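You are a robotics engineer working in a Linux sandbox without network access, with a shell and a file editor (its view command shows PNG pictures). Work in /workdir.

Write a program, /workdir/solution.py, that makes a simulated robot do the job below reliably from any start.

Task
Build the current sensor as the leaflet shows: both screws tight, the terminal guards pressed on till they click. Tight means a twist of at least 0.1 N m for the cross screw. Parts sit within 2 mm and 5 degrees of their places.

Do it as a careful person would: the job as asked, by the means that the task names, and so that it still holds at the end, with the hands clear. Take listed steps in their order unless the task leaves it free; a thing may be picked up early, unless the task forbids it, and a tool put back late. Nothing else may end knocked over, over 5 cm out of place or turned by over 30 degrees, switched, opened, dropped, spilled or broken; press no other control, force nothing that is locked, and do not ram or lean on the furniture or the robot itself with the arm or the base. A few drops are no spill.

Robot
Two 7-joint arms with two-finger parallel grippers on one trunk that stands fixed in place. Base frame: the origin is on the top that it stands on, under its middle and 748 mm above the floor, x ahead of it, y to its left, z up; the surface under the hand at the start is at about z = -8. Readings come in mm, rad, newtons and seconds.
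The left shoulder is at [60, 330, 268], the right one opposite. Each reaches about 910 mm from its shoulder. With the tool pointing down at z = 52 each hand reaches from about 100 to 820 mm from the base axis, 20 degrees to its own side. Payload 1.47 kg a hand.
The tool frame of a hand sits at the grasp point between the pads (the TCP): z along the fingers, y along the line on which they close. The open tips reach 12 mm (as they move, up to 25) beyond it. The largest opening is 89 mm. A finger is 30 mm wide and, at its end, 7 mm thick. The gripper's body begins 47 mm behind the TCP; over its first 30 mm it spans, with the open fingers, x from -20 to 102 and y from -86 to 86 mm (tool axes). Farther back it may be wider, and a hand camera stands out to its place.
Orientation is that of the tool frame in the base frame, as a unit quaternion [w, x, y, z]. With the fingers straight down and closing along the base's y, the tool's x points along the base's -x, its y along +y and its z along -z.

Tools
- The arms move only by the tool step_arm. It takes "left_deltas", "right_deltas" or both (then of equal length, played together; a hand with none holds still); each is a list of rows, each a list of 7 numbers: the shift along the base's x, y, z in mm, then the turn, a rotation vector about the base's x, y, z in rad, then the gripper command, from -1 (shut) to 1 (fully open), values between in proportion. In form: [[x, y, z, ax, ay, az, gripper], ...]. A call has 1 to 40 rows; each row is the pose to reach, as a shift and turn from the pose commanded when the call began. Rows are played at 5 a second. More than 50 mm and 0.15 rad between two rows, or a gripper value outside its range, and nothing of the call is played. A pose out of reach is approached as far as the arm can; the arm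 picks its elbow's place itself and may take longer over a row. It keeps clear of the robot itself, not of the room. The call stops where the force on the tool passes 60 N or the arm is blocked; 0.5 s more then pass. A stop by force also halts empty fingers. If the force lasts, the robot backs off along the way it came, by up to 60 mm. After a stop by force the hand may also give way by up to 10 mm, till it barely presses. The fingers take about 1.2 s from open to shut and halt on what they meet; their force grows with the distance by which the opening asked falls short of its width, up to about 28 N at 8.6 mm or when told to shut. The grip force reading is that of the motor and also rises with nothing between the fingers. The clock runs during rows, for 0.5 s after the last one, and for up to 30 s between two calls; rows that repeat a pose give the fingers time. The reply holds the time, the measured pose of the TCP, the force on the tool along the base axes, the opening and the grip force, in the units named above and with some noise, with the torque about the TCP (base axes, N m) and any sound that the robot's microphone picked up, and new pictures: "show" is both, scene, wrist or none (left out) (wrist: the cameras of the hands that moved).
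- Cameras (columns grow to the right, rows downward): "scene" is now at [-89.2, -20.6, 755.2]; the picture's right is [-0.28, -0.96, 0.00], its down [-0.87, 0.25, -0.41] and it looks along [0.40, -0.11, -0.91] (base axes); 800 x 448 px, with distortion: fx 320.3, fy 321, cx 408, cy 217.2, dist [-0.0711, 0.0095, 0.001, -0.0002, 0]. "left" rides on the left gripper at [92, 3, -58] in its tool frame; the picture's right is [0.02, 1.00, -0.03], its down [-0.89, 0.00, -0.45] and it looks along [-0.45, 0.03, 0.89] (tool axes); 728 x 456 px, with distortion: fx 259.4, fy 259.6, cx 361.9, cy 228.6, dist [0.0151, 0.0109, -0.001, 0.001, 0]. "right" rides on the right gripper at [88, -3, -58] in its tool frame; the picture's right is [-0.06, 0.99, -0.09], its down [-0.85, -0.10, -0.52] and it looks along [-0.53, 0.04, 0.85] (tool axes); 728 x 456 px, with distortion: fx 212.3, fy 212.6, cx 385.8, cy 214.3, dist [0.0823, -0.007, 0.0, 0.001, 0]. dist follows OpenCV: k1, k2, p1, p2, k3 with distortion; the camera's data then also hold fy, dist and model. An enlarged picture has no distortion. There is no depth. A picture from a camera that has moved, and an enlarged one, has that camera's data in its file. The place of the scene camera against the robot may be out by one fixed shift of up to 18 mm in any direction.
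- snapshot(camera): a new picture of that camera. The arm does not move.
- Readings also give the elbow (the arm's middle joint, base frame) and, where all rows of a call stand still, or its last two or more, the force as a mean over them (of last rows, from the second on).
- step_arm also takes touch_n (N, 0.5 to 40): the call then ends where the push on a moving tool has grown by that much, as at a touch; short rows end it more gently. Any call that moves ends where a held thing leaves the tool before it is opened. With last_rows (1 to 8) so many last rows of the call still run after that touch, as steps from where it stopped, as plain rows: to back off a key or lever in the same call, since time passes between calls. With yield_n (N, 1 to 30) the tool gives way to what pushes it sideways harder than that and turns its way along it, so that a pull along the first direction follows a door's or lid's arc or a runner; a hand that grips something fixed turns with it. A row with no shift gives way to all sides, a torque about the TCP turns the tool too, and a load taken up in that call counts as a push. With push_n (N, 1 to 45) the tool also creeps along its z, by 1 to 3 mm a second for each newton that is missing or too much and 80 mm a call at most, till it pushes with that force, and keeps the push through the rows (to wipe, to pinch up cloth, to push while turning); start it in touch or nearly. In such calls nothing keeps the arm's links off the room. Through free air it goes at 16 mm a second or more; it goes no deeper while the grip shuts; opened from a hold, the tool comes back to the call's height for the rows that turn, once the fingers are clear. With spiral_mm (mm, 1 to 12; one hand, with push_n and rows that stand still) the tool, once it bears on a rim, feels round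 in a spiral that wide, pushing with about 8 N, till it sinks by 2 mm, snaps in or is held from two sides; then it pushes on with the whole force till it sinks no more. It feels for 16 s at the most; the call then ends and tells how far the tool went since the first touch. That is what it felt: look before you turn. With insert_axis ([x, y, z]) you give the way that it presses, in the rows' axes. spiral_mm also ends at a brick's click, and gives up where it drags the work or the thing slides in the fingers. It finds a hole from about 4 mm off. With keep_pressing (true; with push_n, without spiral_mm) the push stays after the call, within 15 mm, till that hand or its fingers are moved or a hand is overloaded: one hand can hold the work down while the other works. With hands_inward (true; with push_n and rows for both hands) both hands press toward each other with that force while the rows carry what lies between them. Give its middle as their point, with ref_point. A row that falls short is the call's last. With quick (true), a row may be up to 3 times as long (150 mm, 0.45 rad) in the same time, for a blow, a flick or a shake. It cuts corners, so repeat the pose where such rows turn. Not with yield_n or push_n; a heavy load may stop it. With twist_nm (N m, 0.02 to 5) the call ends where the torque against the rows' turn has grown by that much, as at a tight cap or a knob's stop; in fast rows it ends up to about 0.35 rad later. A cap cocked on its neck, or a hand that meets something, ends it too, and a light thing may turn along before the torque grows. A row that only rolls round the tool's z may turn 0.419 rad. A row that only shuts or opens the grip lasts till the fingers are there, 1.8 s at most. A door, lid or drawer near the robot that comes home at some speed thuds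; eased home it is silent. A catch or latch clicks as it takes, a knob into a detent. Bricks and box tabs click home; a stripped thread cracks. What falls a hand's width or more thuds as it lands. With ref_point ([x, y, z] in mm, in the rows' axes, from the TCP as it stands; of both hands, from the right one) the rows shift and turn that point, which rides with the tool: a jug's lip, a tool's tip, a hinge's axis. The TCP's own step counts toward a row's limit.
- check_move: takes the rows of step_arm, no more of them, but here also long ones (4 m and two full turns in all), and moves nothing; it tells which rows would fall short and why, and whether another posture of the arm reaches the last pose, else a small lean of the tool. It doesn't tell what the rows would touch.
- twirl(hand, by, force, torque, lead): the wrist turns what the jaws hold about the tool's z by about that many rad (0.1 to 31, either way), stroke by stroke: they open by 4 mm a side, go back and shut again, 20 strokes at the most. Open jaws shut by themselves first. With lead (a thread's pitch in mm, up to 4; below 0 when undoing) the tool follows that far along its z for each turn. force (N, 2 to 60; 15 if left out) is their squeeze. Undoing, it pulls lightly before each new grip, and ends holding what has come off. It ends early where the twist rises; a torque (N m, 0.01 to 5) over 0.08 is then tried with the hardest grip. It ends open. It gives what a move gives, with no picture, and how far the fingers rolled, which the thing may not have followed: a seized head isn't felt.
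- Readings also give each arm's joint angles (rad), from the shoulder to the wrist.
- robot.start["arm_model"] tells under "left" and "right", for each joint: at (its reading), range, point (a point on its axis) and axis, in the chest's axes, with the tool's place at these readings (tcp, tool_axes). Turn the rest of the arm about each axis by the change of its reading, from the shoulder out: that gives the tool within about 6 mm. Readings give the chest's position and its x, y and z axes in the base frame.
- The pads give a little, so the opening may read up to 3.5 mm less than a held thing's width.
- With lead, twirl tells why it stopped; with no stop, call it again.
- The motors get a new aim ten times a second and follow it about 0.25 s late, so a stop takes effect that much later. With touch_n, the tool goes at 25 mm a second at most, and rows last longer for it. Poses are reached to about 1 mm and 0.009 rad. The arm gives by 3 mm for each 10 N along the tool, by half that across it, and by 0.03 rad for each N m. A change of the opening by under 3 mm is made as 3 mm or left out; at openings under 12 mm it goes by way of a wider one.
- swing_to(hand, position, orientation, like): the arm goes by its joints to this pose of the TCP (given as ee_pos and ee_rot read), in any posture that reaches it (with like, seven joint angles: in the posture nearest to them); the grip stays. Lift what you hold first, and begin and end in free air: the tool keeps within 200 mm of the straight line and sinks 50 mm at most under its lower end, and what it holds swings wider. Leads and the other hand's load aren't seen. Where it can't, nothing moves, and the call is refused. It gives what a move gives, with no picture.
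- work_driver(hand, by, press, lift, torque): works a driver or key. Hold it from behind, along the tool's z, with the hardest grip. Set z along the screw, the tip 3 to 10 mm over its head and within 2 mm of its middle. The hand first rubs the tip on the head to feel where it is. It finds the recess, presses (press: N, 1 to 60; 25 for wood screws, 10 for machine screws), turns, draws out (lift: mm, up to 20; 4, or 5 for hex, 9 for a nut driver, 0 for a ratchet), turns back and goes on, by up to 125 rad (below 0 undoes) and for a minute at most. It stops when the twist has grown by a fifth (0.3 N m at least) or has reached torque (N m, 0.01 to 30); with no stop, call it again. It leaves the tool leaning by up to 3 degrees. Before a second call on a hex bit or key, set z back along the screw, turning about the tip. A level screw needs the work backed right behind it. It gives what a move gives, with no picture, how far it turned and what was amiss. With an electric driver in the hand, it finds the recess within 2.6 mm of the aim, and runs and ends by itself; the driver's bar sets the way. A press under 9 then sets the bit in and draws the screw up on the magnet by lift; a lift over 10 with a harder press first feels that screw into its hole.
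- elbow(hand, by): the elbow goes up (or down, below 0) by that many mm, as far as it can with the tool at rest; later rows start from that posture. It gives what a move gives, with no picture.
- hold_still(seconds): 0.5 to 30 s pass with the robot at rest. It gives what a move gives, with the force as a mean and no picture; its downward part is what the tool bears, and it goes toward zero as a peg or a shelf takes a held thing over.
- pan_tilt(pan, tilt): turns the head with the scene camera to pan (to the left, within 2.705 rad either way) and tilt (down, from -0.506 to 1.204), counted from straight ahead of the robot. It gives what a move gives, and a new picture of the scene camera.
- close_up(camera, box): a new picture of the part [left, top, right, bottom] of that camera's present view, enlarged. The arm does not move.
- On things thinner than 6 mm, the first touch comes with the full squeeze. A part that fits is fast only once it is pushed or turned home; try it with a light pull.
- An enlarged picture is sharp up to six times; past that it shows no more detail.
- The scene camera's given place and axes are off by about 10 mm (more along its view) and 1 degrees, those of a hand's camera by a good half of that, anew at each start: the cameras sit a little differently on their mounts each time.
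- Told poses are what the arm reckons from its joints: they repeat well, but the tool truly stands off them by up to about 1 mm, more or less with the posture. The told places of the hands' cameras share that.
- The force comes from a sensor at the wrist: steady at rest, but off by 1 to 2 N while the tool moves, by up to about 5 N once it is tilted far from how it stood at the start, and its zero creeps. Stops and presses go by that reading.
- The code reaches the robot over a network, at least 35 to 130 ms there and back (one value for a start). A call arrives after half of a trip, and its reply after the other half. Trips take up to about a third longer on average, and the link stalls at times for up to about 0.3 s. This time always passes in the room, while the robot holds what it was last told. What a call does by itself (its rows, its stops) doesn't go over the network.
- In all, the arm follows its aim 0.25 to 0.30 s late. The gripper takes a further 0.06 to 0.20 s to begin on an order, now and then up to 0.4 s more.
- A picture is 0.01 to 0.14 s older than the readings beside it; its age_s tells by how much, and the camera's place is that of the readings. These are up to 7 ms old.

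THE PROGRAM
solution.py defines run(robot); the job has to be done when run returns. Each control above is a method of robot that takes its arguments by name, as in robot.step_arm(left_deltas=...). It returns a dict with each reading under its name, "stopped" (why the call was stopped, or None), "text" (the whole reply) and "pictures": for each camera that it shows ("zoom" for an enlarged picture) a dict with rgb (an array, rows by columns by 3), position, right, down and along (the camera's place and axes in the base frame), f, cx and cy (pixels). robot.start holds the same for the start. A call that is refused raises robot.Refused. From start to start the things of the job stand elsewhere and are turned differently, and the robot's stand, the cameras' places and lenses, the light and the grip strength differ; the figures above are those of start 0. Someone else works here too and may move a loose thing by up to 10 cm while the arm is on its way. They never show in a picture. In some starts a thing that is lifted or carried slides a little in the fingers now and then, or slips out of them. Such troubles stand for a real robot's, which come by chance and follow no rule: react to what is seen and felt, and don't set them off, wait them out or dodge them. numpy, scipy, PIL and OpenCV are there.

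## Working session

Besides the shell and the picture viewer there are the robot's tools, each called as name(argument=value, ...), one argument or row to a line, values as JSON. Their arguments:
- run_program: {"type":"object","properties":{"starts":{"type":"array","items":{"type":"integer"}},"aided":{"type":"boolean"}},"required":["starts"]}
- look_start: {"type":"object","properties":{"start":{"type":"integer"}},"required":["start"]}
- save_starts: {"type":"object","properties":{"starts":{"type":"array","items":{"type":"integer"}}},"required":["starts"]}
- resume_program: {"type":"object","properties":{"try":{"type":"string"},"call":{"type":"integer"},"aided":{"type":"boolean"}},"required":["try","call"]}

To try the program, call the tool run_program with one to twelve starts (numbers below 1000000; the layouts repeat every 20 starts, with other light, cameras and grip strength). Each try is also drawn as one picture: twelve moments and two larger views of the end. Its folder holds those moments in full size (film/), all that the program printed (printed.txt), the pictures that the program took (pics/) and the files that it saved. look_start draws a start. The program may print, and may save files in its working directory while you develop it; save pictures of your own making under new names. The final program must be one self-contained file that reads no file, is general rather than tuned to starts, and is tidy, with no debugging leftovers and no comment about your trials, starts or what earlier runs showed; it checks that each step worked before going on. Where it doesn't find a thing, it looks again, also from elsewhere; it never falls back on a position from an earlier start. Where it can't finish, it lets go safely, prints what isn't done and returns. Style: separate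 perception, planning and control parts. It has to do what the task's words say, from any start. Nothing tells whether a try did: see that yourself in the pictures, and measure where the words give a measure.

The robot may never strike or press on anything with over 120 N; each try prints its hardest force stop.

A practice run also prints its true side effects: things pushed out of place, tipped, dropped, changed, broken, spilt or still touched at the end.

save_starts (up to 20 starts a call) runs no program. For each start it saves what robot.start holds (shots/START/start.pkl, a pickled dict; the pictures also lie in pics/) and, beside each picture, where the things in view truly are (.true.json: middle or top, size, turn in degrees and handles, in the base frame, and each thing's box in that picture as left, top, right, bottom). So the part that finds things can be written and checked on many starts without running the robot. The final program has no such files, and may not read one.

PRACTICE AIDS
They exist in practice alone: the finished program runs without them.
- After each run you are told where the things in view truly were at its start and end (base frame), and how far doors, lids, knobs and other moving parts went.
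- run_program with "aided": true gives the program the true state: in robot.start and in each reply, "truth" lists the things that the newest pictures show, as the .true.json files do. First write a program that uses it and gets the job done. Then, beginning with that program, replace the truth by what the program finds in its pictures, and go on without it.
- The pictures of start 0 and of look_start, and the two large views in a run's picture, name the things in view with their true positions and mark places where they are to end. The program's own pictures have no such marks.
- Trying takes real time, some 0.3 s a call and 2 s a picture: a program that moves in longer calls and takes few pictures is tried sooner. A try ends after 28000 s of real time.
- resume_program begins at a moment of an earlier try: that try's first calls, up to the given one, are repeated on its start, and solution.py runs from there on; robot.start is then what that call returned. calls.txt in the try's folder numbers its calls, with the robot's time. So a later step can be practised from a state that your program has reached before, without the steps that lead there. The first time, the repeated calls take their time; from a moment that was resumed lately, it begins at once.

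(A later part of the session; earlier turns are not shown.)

```bash
cd /workdir; cat src/44_grasps.py src/68_job.py
```

```text
# ----------------------------------------------------------------------------------------------
# Planning: where the parts go and how they are held
# ----------------------------------------------------------------------------------------------

class Stage:
    """One step of the leaflet: the seats in the base, and how far over its seat a part first meets a guide."""

    def __init__(self, kind, places, entry, yaw=0.0, touch=5.0):
        self.kind, self.places, self.entry, self.yaw, self.touch = kind, np.array(places, float), entry, yaw, touch

    def seat(self, number, scale):
        return pose(self.places[number] * scale, rot(self.yaw * EZ))


WIDEST = 60.0
PHASES = (0, -PITCH, PITCH)
BAR_TOP, HOOD_TOP = PEDESTAL_Z + BAR_THICKNESS, TOWER_Z + HOOD_PAD
STAGES = (Stage(CORE, [(x, 0, FLOOR_Z) for x in PHASES], 4.5),
          Stage(BAR, [(x, 0, PEDESTAL_Z) for x in PHASES], 16.0, QUARTER),
          Stage(BLOCK, [(x, 0, BAR_TOP) for x in PHASES], 12.5),
          Stage(BOARD, [(0, 0, LEDGE_Z)], 6.0),
          Stage(HOOD, [(0, 0, HOOD_TOP - HOOD_HEIGHT)], 19.0),
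          Stage(SCREW, [(k * SCREW_X, 0, TOWER_Z + SHANK) for k in SIGNS], HOOD_PAD, touch=3.0),
          Stage(GUARD, [(0, k * STUD_Y, STUD_Z - 2) for k in SIGNS], 2.0))


class Hold:
    """A way to hold a thing: the fingertips' pose in its frame, its width there, and how it can be laid down."""

    def __init__(self, tips, width, cost=0.0, rest=None):
        self.tool = tips @ pose((0, 0, -tip_reach(width)))
        self.width, self.cost, self.rest = width, cost, rest


def fitting_holds(thing, scale):
    """The holds in which a part can be put into the base."""
    width, both_ways = np.ptp(thing.shape.bounds[:, 1]), (0, np.pi)
    if thing.kind is CORE:
        return [Hold(tool_down((0, 0, z), yaw), width, cost) for z, cost in ((11, 0), (15.5, 1)) for yaw in both_ways]
    if thing.kind is BAR:
        return [Hold(tool_down((-x * scale * np.cos(yaw), 0, z), yaw), width, 0.1 * abs(x - 34) + z)
                for x in (27, 34, 42, 50) for z in (-1, 0.4) for yaw in both_ways]
    if thing.kind is BLOCK:
        return [Hold(tool_down((0, 0, z), yaw), width, cost) for z, cost in ((3, 0), (7, 1)) for yaw in both_ways]
    if thing.kind is BOARD:
        return [Hold(tool_down((0, CONNECTOR_Y * scale, 6), yaw), 2 * CONNECTOR_RADIUS * scale, 1 - np.sin(yaw))
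                for yaw in np.arange(8) * np.pi / 4]
    if thing.kind is HOOD:
        return [Hold(tool_down((x, 0, 11), yaw), width, 0.04 * abs(x)) for x in (0, -20, 20) for yaw in both_ways]
    if thing.kind is SCREW:
        return [Hold(tool_down((0, 0, 1.5 * scale), 0, SCREW_LEAN) @ pose((11.3, 0, 5.4 * scale - 0.4)), width)]
    return [Hold(tool_down((x, 0, GUARD_HEIGHT * scale - 4), yaw), width, 0.05 * abs(x))
            for x in (0, -15, 15) for yaw in both_ways]


def finger_ends(width, spare):
    """Points round the ends of the fingers, from the middle between the tips."""
    arc = [(k * (12 + 4 * np.sin(a)), 4 * np.cos(a) - 4) for k in SIGNS for a in np.linspace(0, QUARTER, 4)]
    return np.array([(x, k * (width / 2 + spare + 7), z) for x, z in arc for k in SIGNS])


def cross_section(thing, across):
    """Points on the face that a pad meets when it comes along this axis."""
    if thing.kind is SCREW:
        return np.array([HEAD_HEIGHT / 3 * EZ])
    middle = thing.shape.bounds.mean(0)
    grid = np.array(box_corners(*(np.arange(low + 1, high, 2) for low, high in thing.shape.bounds.T)))
    face = grid[(grid @ across > (grid @ across).max() - 1) & (thing.shape.distance(grid) < 0)]
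    return face - np.outer((face - middle) @ across, across)


def quarter_turns(thing, up):
    """How often a thing with this side up must be tipped in the hand till it is upright."""
    wanted = max(((thing.kind.rest @ same)[2, :3] for same in thing.kind.symmetries), key=lambda v: v @ up)
    width = np.ptp(thing.shape.bounds, axis=0) @ np.abs(np.cross(up, wanted))
    return 0 if up @ wanted > 0.9 else 1 if up @ wanted > -0.5 and width < WIDEST else 2


def landings(thing, across, up):
    """The ways to let go of a thing that is held along an axis: on a face or tipped toward it; each with a cost."""
    def rest(top):
        return pose(rotation=np.array([np.cross(across, top), across, top]))

    found = []
    for top in [thing.kind.rest[2, :3]] if thing.kind.round else [v for v in AXES if v @ across == 0 and v @ up > -0.5]:
        cost = 5 * quarter_turns(thing, top)
        if cost and thing.kind is BAR:
            found += [(1, turn(k * 0.4 * EX) @ rest(top)) for k in SIGNS if top[1]]
            continue
        found.append((cost, rest(top)))
        if top @ up < 0.3 and thing.kind.small:
            found.append((cost + 1, rest(rot(1.12 * unit(np.cross(up, top))) @ up)))
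    return found


def rough_holds(thing, table):
    """Holds by any two faces, to lay a thing down elsewhere and, if it has tumbled, more nearly upright."""
    size, up = np.ptp(thing.shape.bounds, axis=0), thing.pose[2, :3]
    corners, holds = np.vstack(thing.shape.corners), []
    for across in (EY, -EY) if thing.kind.round else AXES:
        width, down = abs(size @ across), unit(across * (across @ up) - up)
        if abs(across @ up) > 0.72 or width > WIDEST:
            continue
        down = next((v for v in AXES if v @ down > 0.94 and not thing.kind.round), down)
        face, along = cross_section(thing, across), np.cross(across, down)
        middle, length = (face.min(0) + face.max(0)) / 2, np.ptp(face @ along)
        slides = np.linspace(-1, 1, 7 if length > 50 else 5)
        for (cost, rest), slide, pitch in itertools.product(landings(thing, across, -down), slides, (0, -0.5, 0.5, 1.05)):
            tips = pose(middle, np.column_stack([along, across, down]) @ rot(pitch * EY))
            tips = shifted(tips, slide * (max(length / 2 - 7, 0) * along + 11.3 * tips[:3, 0]))
            top, ends = rest[2, :3], apply(tips, finger_ends(width, 5))
            if not -0.65 < np.arctan2(tips[:3, 0] @ top, -tips[:3, 2] @ top) < 1.15:
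                continue
            floors = (up, table - thing.pose[2, 3]), (top, (corners @ top).min())
            deepest = min(7, *(((ends @ v).min() - floor) / max(-tips[:3, 2] @ v, 0.1) for v, floor in floors))
            for less in (0.2, 4, 8, 12):
                T = backed(tips, less - deepest)
                under_pad = box_distance(apply(inverse(T), face), (-12, -99, -99), (12, 99, -4)) < 2.5
                if under_pad.sum() >= min(len(face), 8):
                    holds.append(Hold(T, width, cost + 1.5 * abs(slide) + abs(pitch) + 0.3 * less, rest))
    return holds


def nose_holds(scale):
    """Holds across the front of the screwdriver's handle, with the camera toward the tip."""
    return [Hold(turn(roll * EZ) @ turn(-QUARTER * EY) @ tool_down((14 * scale, 0, 15 * abs(roll) - 10), np.pi),
                 26 * scale, 5 * abs(roll)) for roll in (0, -0.3, 0.3)]


def rear_hold(scale, side):
    """The hold of the screwdriver from behind."""
    return Hold(tool_down((0, 0, 55 * scale), -side * QUARTER), 28.4 * scale)


def meeting_pose(side):
    """The screwdriver's pose when it changes hands; its handle leans toward this side."""
    return pose((340, 0, 200), rot(EZ * side * (QUARTER + 0.3)) @ rot(0.5 * EY))


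@functools.lru_cache(None)
def finger_points(width, opening):
    """Points on the fingers and their links, both at the opening and shut on the width."""
    return np.vstack([surface_points(box, 3.5 if k < 4 else 10) for gap in (width, opening)
                      for k, box in enumerate(hand_boxes(gap)[:6])])


def finger_room(world, tool, width, opening, skip):
    """The least distance of the fingers from the things round them; the tips may just touch what lies below."""
    points = apply(tool, finger_points(round(width), round(opening))) + 1.3 * EZ
    points = points[points[:, 2] < world.table + 75]
    return min([t.shape.distance(apply(inverse(t.pose), points)).min(initial=99)
                for t in world.near(tool[:3, 3], 70, skip)], default=99)


def standoff(world, tool, opening, thing):
    """How far back along its fingers the hand can go from this pose without meeting the room."""
    distances, hand = np.arange(0, 131, 10), hand_points(round(opening), 17.0)
    points = carried([backed(tool, d) for d in distances], hand)
    free = np.min([mast_distance(points), column_distance(points), world.backdrop_distance(points)], (0, 2)) > 6
    if not free[0] or world.distance(points[0, hand[:, 2] < -25], [thing]).min() < 2:
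        return 0
    return distances[np.append(free, False).argmin() - 1]


class Plan:
    """Which arm takes which thing in which hold, the place to which it brings it, and the tool's way there."""

    def __init__(self, arm, thing, hold, opening, cost=0.0, place=None, way=()):
        self.arm, self.thing, self.hold, self.opening = arm, thing, hold, opening
        self.cost, self.place, self.way = cost, place, way

    @property
    def tool(self):
        return self.thing.pose @ self.hold.tool


def cheapest(plans):
    return min((plan for plan in plans if plan and plan.cost < np.inf), key=lambda plan: plan.cost, default=None)


def burdens(world, thing):
    """The loose things that lie on this one."""
    def lies_on(other):
        points = apply(inverse(thing.pose) @ other.pose, other.shape.points)
        over = points[box_distance(points[:, :2], *thing.shape.bounds[:, :2]) < -2]
        return len(over) > 8 and over[:, 2].mean() > thing.shape.corners[0][:, 2].max() + 1

    return [t for t in world.near(thing.centre, thing.radius, [thing]) if t.kind in (BAR, GUARD, BOARD, HOOD)
            and t.seat is None and t.pose[2, 3] > world.table + 0.8 and lies_on(t)]


def free_holds(world, thing, holds):
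    """The best of the holds for which the hand has room, each with a cost and an opening."""
    found = []
    for hold in sorted(holds, key=lambda h: h.cost):
        tool = thing.pose @ hold.tool
        lowest = apply(tool, finger_ends(hold.width, 2) + tip_reach(hold.width) * EZ)[:, 2].min()
        if lowest < world.table - 0.9 or sum(norm(rotvec(inverse(h.tool) @ hold.tool)) < 0.1 for _, h, _ in found) > 2:
            continue
        room, spare = max((min(finger_room(world, tool, hold.width, hold.width + 2 * spare, [thing]), spare), spare)
                          for spare in (2.5, 5) if hold.width + 2 * spare > 12)
        distance = standoff(world, tool, hold.width + 2 * spare, thing) if room > 0.8 else 0
        if distance >= 50:
            found.append((hold.cost + 5 / room + 0.01 * (130 - distance), hold, hold.width + 2 * spare))
    return sorted(found, key=first)


def plan_carrying(planners, world, thing, holds, places):
    """The best plan to take a thing in one of the holds to one of the places(planner, hold), or None."""
    best = Plan(None, thing, None, 0, np.inf)
    for (cost, hold, opening), (arm, planner) in itertools.product(free_holds(world, thing, holds), planners.items()):
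        tool = thing.pose @ hold.tool
        cost += planner.effort(tool, 60) if cost + 3 < best.cost else np.inf
        if cost + 2.5 >= best.cost:
            continue
        loaded = planner.holding(hold.width, thing, inverse(hold.tool))
        goals = sorted(((cost + extra + planner.effort(place @ hold.tool, 50), place)
                        for extra, place in places(planner, hold)), key=first)
        for least, place in goals[:6]:
            if least + 2 < best.cost:
                strain, way = loaded.carriage(tool, place @ hold.tool)
                best = cheapest([best, Plan(arm, thing, hold, opening, least + 0.6 * strain, place, way)]) or best
    return cheapest([best])


def plan_fitting(planners, world, thing, seat):
    """The best plan to take a part and put it on its seat."""
    turns = [turn(k * np.pi / 8 * EZ) for k in range(16)] if thing.kind is SCREW else thing.kind.symmetries[:2]

    def has_room(tool, width):
        over_hood = apply(tool, hand_points(round(width) + 5, 5.0))
        over_hood = over_hood[over_hood[:, 2] > world.base.pose[2, 3] + HOOD_TOP * world.scale]
        return finger_room(world, tool, width, width + 3, [thing]) > -1.2 and all(
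            board.shape.distance(apply(inverse(board.pose), over_hood)).min() > 4 for board in world.fitted(BOARD))

    def seats(_, hold):
        places = [world.base.pose @ seat @ same for same in turns]
        return [(0, place) for place in places if has_room(place @ hold.tool, hold.width)]

    return plan_carrying(planners, world, thing, fitting_holds(thing, world.scale), seats)


def free_places(world, thing, hold):
    """Poses on free patches of the table in which the thing can be laid down from this hold, each with a cost."""
    spots = np.array(box_corners(np.arange(160, 541, 20), np.arange(-460, 461, 20), [world.table + 5]), float)
    others = [box_distance(apply(inverse(t.pose), spots), *t.shape.bounds) for t in world.things if t is not thing]
    tall = np.min([mast_distance(spots), column_distance(spots), world.backdrop_distance(spots)], 0)
    room = np.min([tall - 60, *others], 0) - thing.radius
    costs = np.linalg.norm(spots - thing.centre, axis=1) / 300 + np.abs(spots[:, 0] - 320) / 150 + np.maximum(45 - room, 0) / 6
    rest, places = thing.kind.rest if hold.rest is None else hold.rest, []
    yaw = heading(thing.pose @ hold.tool @ turn(QUARTER * EZ)) - heading(rest @ hold.tool @ turn(QUARTER * EZ))
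    for _ in range(5):
        spot, cost = spots[costs.argmin()], costs.min()
        costs[np.linalg.norm(spots - spot, axis=1) < 90] = np.inf
        for spin in (0, -0.8, 0.8, -1.6, 1.6):
            T = resting_pose(thing.kind, thing.shape, (0, rotvec(rest)), spot - 5 * EZ, yaw + spin)
            if standoff(world, T @ hold.tool, hold.width + 10, thing) >= 50:
                places.append((cost + 0.4 * abs(spin), T))
    return places


def plan_moving(planners, world, thing):
    """The best plan to lay a thing on a free patch of the table."""
    holds = nose_holds(world.scale) if thing.kind is DRIVER else rough_holds(thing, world.table)
    return plan_carrying(planners, world, thing, holds, lambda _, hold: free_places(world, thing, hold))


def plan_handing(planners, world, driver):
    """The best plan to bring the screwdriver to the other hand."""
    return plan_carrying(planners, world, driver, nose_holds(world.scale), lambda planner, _: [(0, meeting_pose(-planner.side))])


def plan_returning(planners, world, driver):
    """The best plan to bring the screwdriver to where it lay at first."""
    return plan_carrying(planners, world, driver, nose_holds(world.scale), lambda *_: [(0, world.homes[DRIVER])])


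def easiest(planners, tools):
    """Of the arms and the tool poses, the pair that is least awkward."""
    return min(itertools.product(planners, tools), key=lambda pair: planners[pair[0]].effort(pair[1], 40))
# ----------------------------------------------------------------------------------------------
# The job as a whole
# ----------------------------------------------------------------------------------------------

def prepare(rig, world):
    """Finds the fixture and calibrates the cameras on it."""
    rig.turn_head(0.0, 1.15)
    world.fixture.pose = world.base.pose = pose((350, 0, world.table + PLATE_THICKNESS), rot(-QUARTER * EZ))
    for arm in sorted(rig.arms, key=lambda a: -abs(a.pose[1, 3])):
        arm.park()
    T = find_fixture(rig.scene.whole(), world, (100, -550), (700, 550), np.radians(np.arange(-180, 0, 4)), 3)
    if T is None:
        raise Trouble("the fixture is not to be seen")
    world.fixture.pose = world.base.pose = T
    for arm in rig.arms:
        calibrate_hand(arm, world)
        arm.park()
    calibrate_scene(rig.scene, world)
    world.base_home = world.base.pose


def free_hands(rig, world):
    """Lays down whatever the hands hold."""
    for arm in filter(holds_from_behind, rig.arms):
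        hand_over(arm)
    for arm in rig.arms:
        if arm.load:
            lay_down(arm, world, world.homes[DRIVER] if arm.load.kind is DRIVER else None)


def persist(step, rig, world, tries=12):
    """Does a step with free hands, and does it anew after trouble."""
    for tries_left in reversed(range(tries)):
        try:
            free_hands(rig, world)
            step(rig, world)
            return
        except Trouble as trouble:
            log('TROUBLE', repr(trouble), [f.name for f in traceback.extract_tb(trouble.__traceback__)][1:], 'call', SPY[0].n)  # DEV
            if isinstance(trouble, Lost) and all(arm.load is not trouble.thing for arm in rig.arms):
                world.forget(trouble.thing)
            if not tries_left:
                raise


def clear_hands(rig, _):
    for arm in rig.arms:
        arm.park()


def steps():
    """The steps of the job in their order, each with its name."""
    yield "finding the base", prepare
    for stage in STAGES:
        for number in range(stage.kind.count):
            yield f"{stage.kind.name} {number + 1}", functools.partial(fit_part, stage=stage, number=number)
        if stage.kind is SCREW:
            yield "tightening the screws", tighten_screws
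            yield "putting the screwdriver back", return_driver
    yield "centring the sensor in the fixture", centre_sensor


def run(robot):
    world = World()
    rig = Rig(robot, world)
    work(rig, world, list(steps()))


def work(rig, world, to_do):
    try:
        while to_do:
            persist(to_do[0][1], rig, world)
            del to_do[0]
        print("The current sensor is built.")
    except Trouble as trouble:
        print(f"Gave up because {trouble}. Not done: {', '.join(name for name, _ in to_do)}.")
    try:
        persist(clear_hands, rig, world)
    except Trouble as trouble:
        print(f"The hands are not clear: {trouble}.")
```

```bash
cd /workdir; cat src/64_handle.py src/65_fit.py
```

```text
# ----------------------------------------------------------------------------------------------
# The job: finding, taking and laying down
# ----------------------------------------------------------------------------------------------

def survey(rig, world):
    """Finds the loose things with the scene camera; those that it can't see stay as they were."""
    for arm in sorted(rig.arms, key=lambda a: -a.pose[2, 3]):
        arm.park()
    grid = np.array(box_corners(np.arange(-60, 700, 20), np.arange(-640, 641, 20), [0]))
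    view = PlanView(rig.scene.mosaic(grid, 4.5), (-80, -660), (700, 660), world.table + 7, 2.0)
    keep([view.picture], 'survey')  # DEV
    world.backdrop = find_backdrop(view, world)
    found = recognise(view, world, [kind for kind in KINDS if len(world.fitted(kind)) < kind.count])
    world.things = [t for t in world.things if world.on_fixture(t.centre) or not in_sight(view.picture, t.centre)]
    world.take_note(found)
    world.surveyed = True
    log('survey', *[f'\n   {t.kind.name} {t.trust:.2f} {t.centre.round()} {np.degrees(tilt(t.pose)):.0f}' for t in world.things[2:] if t.seat is None])  # DEV


def search(rig, world, kind):
    """Looks for a thing with the hands' cameras, from one place after the other."""
    for (x, y), arm in itertools.product(((150, 480), (120, 120), (450, 450), (420, 130)), rig.arms):
        middle = np.array([x, y * arm.planner.side, world.table])
        try:
            arm.other.park()
            arm.grip(FULL_GAP)
            arm.travel(arm.view(middle, 0.0, 0.4 if x < 300 else 0.0, 360))
        except Unreachable:
            continue
        arm.rest(1)
        grid = middle + box_corners(*[np.arange(-180, 181, 20)] * 2, [0])
        view = PlanView(arm.camera.mosaic(grid, 4.0), middle[:2] - 200, middle[:2] + 200, world.table + 7, 2.0)
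        keep([view.picture], 'search')  # DEV
        view.blank(*[t for t in world.things if t.trust > SURE])
        found = recognise(view, world, [kind])
        log('search', middle, [(t.centre.round(), round(t.trust, 2)) for t in found])  # DEV
        world.take_note([t for t in found if t.trust > 0.45])
        if world.loose(kind):
            return


def search_sensor(rig, world, kind, poses):
    """Looks for a thing that may have fallen on the sensor, round one of these poses after the other."""
    for T in poses:
        thing = Thing(kind, world.shape(kind), T)
        thing.pose = shifted(T, (world.base.centre - thing.centre) * EZ)
        seen = look_closely(hover(rig, thing), thing, world, 40) > 0.62
        if seen and all(norm(thing.centre - t.centre) > 4 for t in world.fitted(kind)):
            world.take_note([thing])
            return


def locate(rig, world, kind):
    """The loose things of a kind; if none is known, they are looked for."""
    if not world.surveyed:
        survey(rig, world)
    while world.strays:
        stray = world.strays.pop()
        if sum(t.kind is stray.kind and t.trust > SURE for t in world.things) < stray.kind.count:
            search_sensor(rig, world, stray.kind, [stray.pose])
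    if not world.loose(kind):
        search(rig, world, kind)
    if not world.loose(kind):
        search_sensor(rig, world, kind, [world.base.pose @ pose(place) for place in box_corners((0, -70, 70), (-35, 35), [0])])
    if not world.loose(kind):
        world.surveyed, world.empty_spots = False, []
        raise Trouble(f"no {kind.name} is to be seen")
    return world.loose(kind)


def hover(rig, thing):
    """Brings a hand's camera over a thing, unless one is there; gives that arm."""
    for arm in rig.arms:
        if norm((arm.pose[:3, 3] - thing.centre)[:2]) < thing.radius + 15 and arm.pose[2, 2] < -0.8:
            return arm
    views = [(planner.effort(T, 0) + rig.random.uniform(0, 1), arm, T) for arm, planner in rig.planners.items()
             for T in (arm.view(thing.centre, yaw, 0.45, 160 + thing.radius) for yaw in np.arange(8) * np.pi / 4)
             if planner.hand_room(T)[0] > 15]
    if not views:
        raise Unreachable(f"no camera gets near the {thing.kind.name}")
    _, arm, T = min(views, key=first)
    arm.other.park()
    arm.travel(T)
    return arm


def pictures_around(arm, thing, margin):
    """Close-ups of a thing from where the hand is and from two places beside that."""
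    here, box = arm.pose, apply(thing.pose, thing.shape.box)
    pictures, side = [arm.camera.close_up(box, margin)], unit(here[:3, 1] * (1, 1, 0))
    for way in (side, -side, np.cross(side, EZ), np.cross(EZ, side)):
        planner, poses = arm.planner, blend(arm.pose, shifted(here, 45 * way + 5 * EZ), 46)
        if len(pictures) < 3 and planner.hand_room(poses).min() > 12 and planner.follow(arm.joints, poses) is not None:
            arm.play(poses)
            arm.rest(1)
            pictures.append(arm.camera.close_up(box, margin))
    return pictures


def measure_base(arm, world):
    picture = arm.camera.close_up(apply(world.base.pose, world.base.shape.box), 6)
    fit = find_base_again(picture, world)
    keep([picture], 'base', tool=arm.pose, prior=world.base.pose, fit=fit.pose)  # DEV
    log('base', round(fit.support, 2), difference(world.base.pose, fit.pose)[0], round(1e3 * difference(world.base.pose, fit.pose)[1][2]))  # DEV
    if fit.support > 0.4:
        world.move_base(pose(fit.pose[:3, 3], rot(heading(fit.pose) * EZ)))


def look_closely(arm, thing, world, reach=15):
    """Measures a resting thing and its neighbours; gives the share of its edges that the pictures confirm."""
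    arm.rest(1)
    if world.on_fixture(thing.centre):
        measure_base(arm, world)
    neighbours = world.near(thing.centre, thing.radius + 45, [thing, world.fixture, world.base, *world.fitted()])
    wide = arm.camera.close_up(apply(thing.pose, thing.shape.box), 55) if neighbours else None
    for other in neighbours:
        if share_in_view(wide, other) > 0.4:
            fit = find_again(wide, other, 7)
            log('neighbour', other.kind.name, round(fit.support, 2), difference(other.pose, fit.pose)[0])  # DEV
            other.pose = unrolled(other.kind, fit.pose) if fit.support > 0.45 else other.pose
    pictures = pictures_around(arm, thing, reach + 5)
    fit = find_resting(pictures, thing, world, reach)
    log('look', thing.kind.name, round(fit.support, 2), fit.pose[:3, 3], difference(thing.pose, fit.pose)[0], round(np.degrees(tilt(fit.pose))), 'views', len(pictures))  # DEV
    keep(pictures, 'look', fit=fit.pose, kind=thing.kind.name, prior=thing.pose, reach=reach, world=world_state(world))  # DEV
    if fit.support > 0.45:
        thing.pose, thing.trust = fit.pose, fit.support
    return fit.support


def make_sure_of(arm, thing, world):
    if look_closely(arm, thing, world) <= 0.45:
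        world.empty_spots.append((thing.kind, thing.centre))
        raise Lost(thing, "is not where it seemed to be")


def creep(arm, target, heights, direction=EZ, touch=5.0):
    """Nears the target in stages, making up for the arm's lag at each; tells whether it met something."""
    return any(arm.move(shifted(target, height * direction), touch_n=touch) for height in heights)


def take(plan, world, planning):
    """Picks a thing up; gives the plan as it stands after a close look, or None if there is none then."""
    arm, thing = plan.arm, plan.thing
    arm.other.park()
    arm.grip(plan.opening)
    arm.travel(backed(plan.tool, min(standoff(world, plan.tool, plan.opening, thing), 50 + thing.radius)), plan.way)
    make_sure_of(arm, thing, world)
    plan = None if burdens(world, thing) else planning({arm: arm.planner}, world, thing)
    if plan is None:
        return None
    log('plan', arm.side, round(plan.cost, 1), 'hold', plan.hold.tool[:3, 3], plan.hold.tool[:3, 2], 'open', round(plan.opening - plan.hold.width), 'to', plan.place[:3, 3], plan.place[2, :3], len(plan.way))  # DEV
    arm.grip(plan.opening)
    arm.travel(backed(plan.tool, 35), plan.way)
    arm.rest(1)
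    picture = arm.camera.close_up(apply(thing.pose, thing.shape.box), 6)
    fit = fit_pose([picture], *thing.screen, (1, 1, 0, 0, 0, 0.02), 1.5, screens_round(world, thing))
    keep([picture], 'near', fit=fit.pose, kind=thing.kind.name)  # DEV
    log('check', round(fit.support, 2), difference(thing.pose, fit.pose)[0])  # DEV
    if fit.support < 0.6 * thing.trust:
        raise Lost(thing, "has been moved")
    thing.pose = fit.pose
    world.homes.setdefault(thing.kind, thing.pose)
    grasp(plan)
    arm.move(backed(arm.pose, LIFT), 10)
    return plan


def grasp(plan):
    """Brings the open fingers round the thing and shuts them."""
    arm, thing = plan.arm, plan.thing
    creep(arm, plan.tool, (16, 6, 2, 0), -plan.tool[:3, 2])
    log('at grasp', difference(arm.pose, plan.tool)[0])  # DEV
    if norm(difference(arm.pose, plan.tool)[0]) < 2.5:
        arm.grip(0)
    if not max(plan.hold.width - 3.5, 1.5) < arm.gap < plan.hold.width + 2.5:
        arm.planner.setbacks.append((3, plan.tool))
        arm.grip(plan.opening)
        arm.move(backed(arm.pose, 40))
        raise Lost(thing, "did not come between the fingers")
    arm.load, arm.hold, arm.load_pose = thing, plan.hold, squeezed(inverse(arm.pose) @ thing.pose, plan.hold)


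def squeezed(T, hold):
    """The pose in the tool frame that a thing takes when the pads have centred it and turned it square."""
    grip = T @ hold.tool
    square = rot(np.cross(grip[:3, 1], EY)) @ grip[:3, :3]
    return pose(grip[:3, 3] * (1, 0, 1), square) @ inverse(hold.tool)


def measure_load(arm, cameras=()):
    """Finds how the load sits between the fingers now; gives the share of its edges that the pictures confirm."""
    arm.rest(1)
    thing = arm.load
    thing.pose = arm.pose @ arm.load_pose
    pictures = [camera.close_up(apply(thing.pose, thing.shape.box), 8) for camera in (arm.camera, *cameras)]
    fit = find_in_hand(pictures, thing, arm.pose)
    keep(pictures, 'held', tool=arm.pose, prior=thing.pose, fit=fit.pose, kind=thing.kind.name)  # DEV
    log('held', round(fit.support, 2), difference(arm.load_pose, inverse(arm.pose) @ fit.pose)[0], (1e3 * difference(arm.load_pose, inverse(arm.pose) @ fit.pose)[1]).round(), 'at', (inverse(arm.pose) @ fit.pose)[:3, 3])  # DEV
    if fit.support > 0.4:
        thing.pose, arm.load_pose = fit.pose, inverse(arm.pose) @ fit.pose
    return fit.support


def set_down(arm, tool):
    """Lowers the load toward this tool pose till it bears on something, and lets go."""
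    creep(arm, tool, (14, 4, -4), touch=3.0)
    log('laid down', arm.load.kind.name, tool[:3, 3], difference(arm.pose, tool)[0])  # DEV
    thing = arm.load
    arm.release(10)
    arm.move(shifted(backed(arm.pose, 35), 10 * EZ), 15)
    thing.pose = levelled(thing.kind, thing.shape, thing.pose, arm.world.table)


def lay_down(arm, world, place=None):
    """Lays the load on the table, at the given pose or else on a free patch."""
    arm.other.park()
    arm.load.pose = arm.pose @ arm.load_pose
    places = [T for _, T in sorted(free_places(world, arm.load, arm.hold), key=first)]
    tools = [T @ arm.hold.tool for T in [place, *places] if T is not None]
    tools = [T for T in tools if arm.planner.effort(T, LIFT) < np.inf]
    if not tools:
        raise Unreachable(f"there is no place for the {arm.load.kind.name}")
    tool = next((T for T in tools if arm.ways(shifted(T, LIFT * EZ), [T])), tools[0])
    arm.travel(shifted(tool, LIFT * EZ), [tool])
    set_down(arm, tool)


def make_way(rig, world, things):
    """Lays one of the things, or a part that lies on or next to it, on a free patch of the table."""
    movable = [t for stage in STAGES for t in world.loose(stage.kind)] + things
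    on_top = [t for thing in things for t in burdens(world, thing)]
    nearby = [t for thing in things for t in sorted(world.near(thing.centre, thing.radius + 15, things),
                                                    key=lambda t, thing=thing: norm(t.centre - thing.centre) - t.radius)]
    for thing in on_top + things + nearby:
        plan = plan_moving(rig.planners, world, thing) if thing in movable and not burdens(world, thing) else None
        log('make way', thing.kind and thing.kind.name, thing.centre, plan and plan.cost)  # DEV
        if plan:
            if plan := take(plan, world, plan_moving):
                lay_down(plan.arm, world, plan.place)
            return
    make_sure_of(hover(rig, things[0]), things[0], world)


def fetch(rig, world, kind, planning):
    """Takes a thing of this kind in hand, first one that lies on the sensor; gives the plan that was followed."""
    for _ in range(6):
        things = locate(rig, world, kind)
        things = [t for t in things if world.on_fixture(t.centre)] or things
        plans = [planning(rig.planners, world, thing) for thing in things if not burdens(world, thing)]
        log('plans', [p and (p.arm.side, round(float(p.cost), 1), p.thing.centre.round().tolist()) for p in plans], 'cpu', round(time.process_time()))  # DEV
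        plan = cheapest(p for p in plans if p and p.thing.trust > SURE) or cheapest(plans)
        if plan is None:
            make_way(rig, world, things)
        elif plan := take(plan, world, planning):
            return plan
    world.empty_spots.append((kind, things[0].centre))
    raise Lost(things[0], "lies where no hand gets at it")
# ----------------------------------------------------------------------------------------------
# The job: fitting the parts
# ----------------------------------------------------------------------------------------------

NUDGES = [radius * rot(angle * EZ) @ EX for radius, angles in ((0, (0, 0)), (0.8, (0, 4, 2, 6)), (1.5, (1, 5, 3, 7)))
          for angle in np.multiply(angles, np.pi / 4)]


def is_seated(thing, T, world):
    """Whether a part at pose T is as good as on its seat."""
    seat = apply(world.base.pose @ thing.seat, thing.shape.box)
    gaps = cdist(apply(T, thing.shape.box), seat).min(1)
    upright = quarter_turns(thing, T[2, :3]) == 0
    return upright and norm(apply(T, thing.shape.box).mean(0) - seat.mean(0)) < 2.0 and gaps.max() < 3.5


def let_go(arm):
    """Opens the fingers and tells whether the part is gone; a guard that doesn't slide down is taken again."""
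    thing = arm.load
    arm.release(3.2 if thing.kind is GUARD else 5)
    if thing.kind is GUARD:
        arm.grip(0)
        arm.load = thing if arm.gap > 5 else None
    return arm.load is None


def insert(arm, seat, stage, world):
    """Lowers the held part onto its seat and lets go; if it is stopped short, lifts it, looks and tries anew."""
    thing, entry = arm.load, stage.entry * world.scale

    def target(nudge=(0, 0, 0)):
        return world.base.pose @ shifted(seat, nudge) @ inverse(arm.load_pose)

    def height():
        return arm.pose[2, 3] - target()[2, 3]

    def look():
        if measure_load(arm) < 0.3 or norm(rotvec(arm.load_pose @ arm.hold.tool)) > 0.3:
            raise Trouble(f"the {thing.kind.name} has shifted in the fingers")
        measure_base(arm, world)

    top = max(apply(t.pose, t.shape.box)[:, 2].max() for t in [world.base, *world.fitted()])
    clear = top + 6 - apply(world.base.pose @ seat, thing.shape.box)[:, 2].min()
    arm.travel(shifted(target(), (clear + 10) * EZ), [target()])
    if thing.kind is not HOOD:
        look()
        creep(arm, target(), (clear, entry + 6))
    for nudge in NUDGES:
        if thing.kind is HOOD:
            arm.travel(shifted(target(-65 * EY), (clear + 10) * EZ))
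            look()
            arm.move(shifted(target(), clear * EZ), 20)
        else:
            look()
        creep(arm, target(nudge), (entry + 3, entry + 1, entry - 2, -1.5), touch=stage.touch)
        log('crept', difference(arm.pose, target())[0])  # DEV
        if 1.5 <= height() < entry / 2:
            arm.move(shifted(target(nudge), -5 * EZ), 1.0, touch_n=2 * stage.touch)
            log('pushed', difference(arm.pose, target())[0])  # DEV
        if height() < 1.5:
            measure_load(arm)
            if abs(height()) < 3 and tilt(thing.pose @ inverse(seat)) * thing.radius < 2.5 and let_go(arm):
                return
        arm.shift(max(entry + 5 - height(), 4) * EZ, 10)
    raise Trouble(f"the {thing.kind.name} does not go in")


def put_in(plan, stage, world):
    """Puts the held part on its seat and draws the hand back."""
    arm, thing, seat = plan.arm, plan.thing, inverse(world.base.pose) @ plan.place
    insert(arm, seat, stage, world)
    thing.seat = seat
    arm.shift(60 * EZ, 12)


def unseat(thing):
    thing.seat, thing.secured = None, False
    return Trouble(f"the {thing.kind.name} does not sit in its place")


def confirm(rig, thing, world):
    """Makes sure that a part has stayed on its seat."""
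    arm = hover(rig, thing)
    arm.rest(1)
    measure_base(arm, world)
    picture = arm.camera.close_up(apply(thing.pose, thing.shape.box), 8)
    fit = fit_pose([picture], *thing.screen, (0.5, 0.5, 0.5, 0.02, 0.02, 0.02), 1.5, screens_round(world, thing))
    keep([picture], 'seated', prior=thing.pose, fit=fit.pose, kind=thing.kind.name)  # DEV
    log('seated', round(fit.support, 2), *difference(thing.pose, fit.pose))  # DEV
    if fit.support < 0.55 or not is_seated(thing, fit.pose, world):
        if look_closely(arm, thing, world) < 0.4 or not is_seated(thing, thing.pose, world):
            raise unseat(thing)


def come_over(rig, world, tools, opening):
    """Brings the handier arm over one of these tool poses, given in the base's frame; gives the arm and that pose."""
    arm, tool = easiest(rig.planners, [world.base.pose @ T for T in tools])
    within_base = inverse(world.base.pose) @ tool
    arm.other.park()
    arm.grip(opening)
    arm.travel(shifted(tool, 40 * EZ), [tool])
    arm.rest(1)
    measure_base(arm, world)
    return arm, world.base.pose @ within_base


def run_down(rig, screw, world):
    """Turns a screw that stands in its hole down with the fingers."""
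    seat = pose((*screw.seat[:2, 3], HOOD_TOP * world.scale))
    arm, tool = come_over(rig, world, [seat @ Hold(tool_down(2.8 * EZ, k * np.pi / 4), 20).tool for k in range(8)], 20)
    left, stopped = 36.0, "the fingers met something" if creep(arm, tool, (14, 6, 0), touch=3.0) else None
    while left > 3.5 and not stopped:
        reply = rig.call("twirl", hand=arm.side, by=min(left, 31), force=15, lead=0.25)
        left, stopped = left - max(reply["fingers rolled"], 5), reply["stopped"]
    arm.rest()
    arm.shift(40 * EZ, 12)
    arm.rest(1)
    measure_base(arm, world)
    pictures = pictures_around(arm, screw, 10)
    fit, height = find_standing_screw(pictures, screw, world)
    keep(pictures, 'seated', fit=fit.pose, kind='screw')  # DEV
    log('seated', round(fit.support, 2), round(height, 1), fit.pose[:3, 3] - screw_hole(screw, world))  # DEV
    if fit.support < 0.4 or norm((fit.pose[:3, 3] - screw_hole(screw, world))[:2]) > 3:
        raise unseat(screw)
    screw.seat = shifted(seat, height * EZ)


def press_home(rig, guard, world):
    """Presses a guard that sits on its studs with the shut fingers, harder and harder, till it clicks."""
    y, top = guard.seat[1, 3], (BAR_TOP + GUARD_HEIGHT) * world.scale
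    guard.seat = pose((0, y, BAR_TOP * world.scale), guard.seat[:3, :3])
    for x in (0, -30, 30):
        tools = [Hold(tool_down((x, y + 1.5 * np.sign(y), top), yaw), 0).tool for yaw in (0, np.pi)]
        arm, tool = come_over(rig, world, tools, 0)
        met = creep(arm, tool, (14, 6, -3), touch=3.0)
        height = arm.pose[2, 3] - tool[2, 3]
        log('guard height', met, height)  # DEV
        for force in (14, 24, 34, 45) if met and height < 5 else ():
            if not clicked(rig):
                arm.play([arm.pose] * 12, push_n=force)
        log('guard pressed', rig.heard, arm.pose[2, 3] - tool[2, 3], arm.read('ft_force'))  # DEV
        arm.shift(50 * EZ, 12)
        if clicked(rig):
            return
        if not met or height >= 5:
            break
    raise unseat(guard)


def clicked(rig):
    return "snap" in rig.heard or "click" in rig.heard


def fit_part(rig, world, stage, number):
    """Brings a part to the stage's seat of this number, unless one sits there, and secures it."""
    seat = stage.seat(number, world.scale)
    if not world.fitted_at(stage.kind, seat):
        log('=====', stage.kind.name, 'call', SPY[0].n, 'real', round(time.time() - SPY[0].t0)); save_state(rig, world, SPY[0].n)  # DEV
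        plan = fetch(rig, world, stage.kind, functools.partial(plan_fitting, seat=seat))
        rig.heard = ""
        put_in(plan, stage, world)
    thing = world.fitted_at(stage.kind, seat)
    if not thing.secured:
        {SCREW: run_down, GUARD: press_home}.get(stage.kind, confirm)(rig, thing, world)
        thing.secured = True


def centre_sensor(rig, world):
    """Slides the sensor by its hood back to where the base stood, if the work has moved it in the fixture."""
    width = np.ptp(world.shape(HOOD).bounds[:, 1])
    holds = [Hold(tool_down((0, 0, HOOD_TOP * world.scale - 7), yaw), width) for yaw in (0, np.pi)]
    for _ in range(3):
        arm, tool = come_over(rig, world, [hold.tool for hold in holds], width + 10)
        shift, spin = difference(world.base.pose, world.base_home)
        log('off centre', shift, spin)  # DEV
        if norm(shift[:2]) < 1.0 and norm(spin) < 0.02:
            return
        if not creep(arm, tool, (14, 4, 0)):
            arm.grip(0)
            arm.move(shifted(world.base_home, -shift[2] * EZ) @ inverse(world.base.pose) @ tool, touch_n=20)
            arm.grip(width + 10)
        arm.shift(40 * EZ, 12)
```

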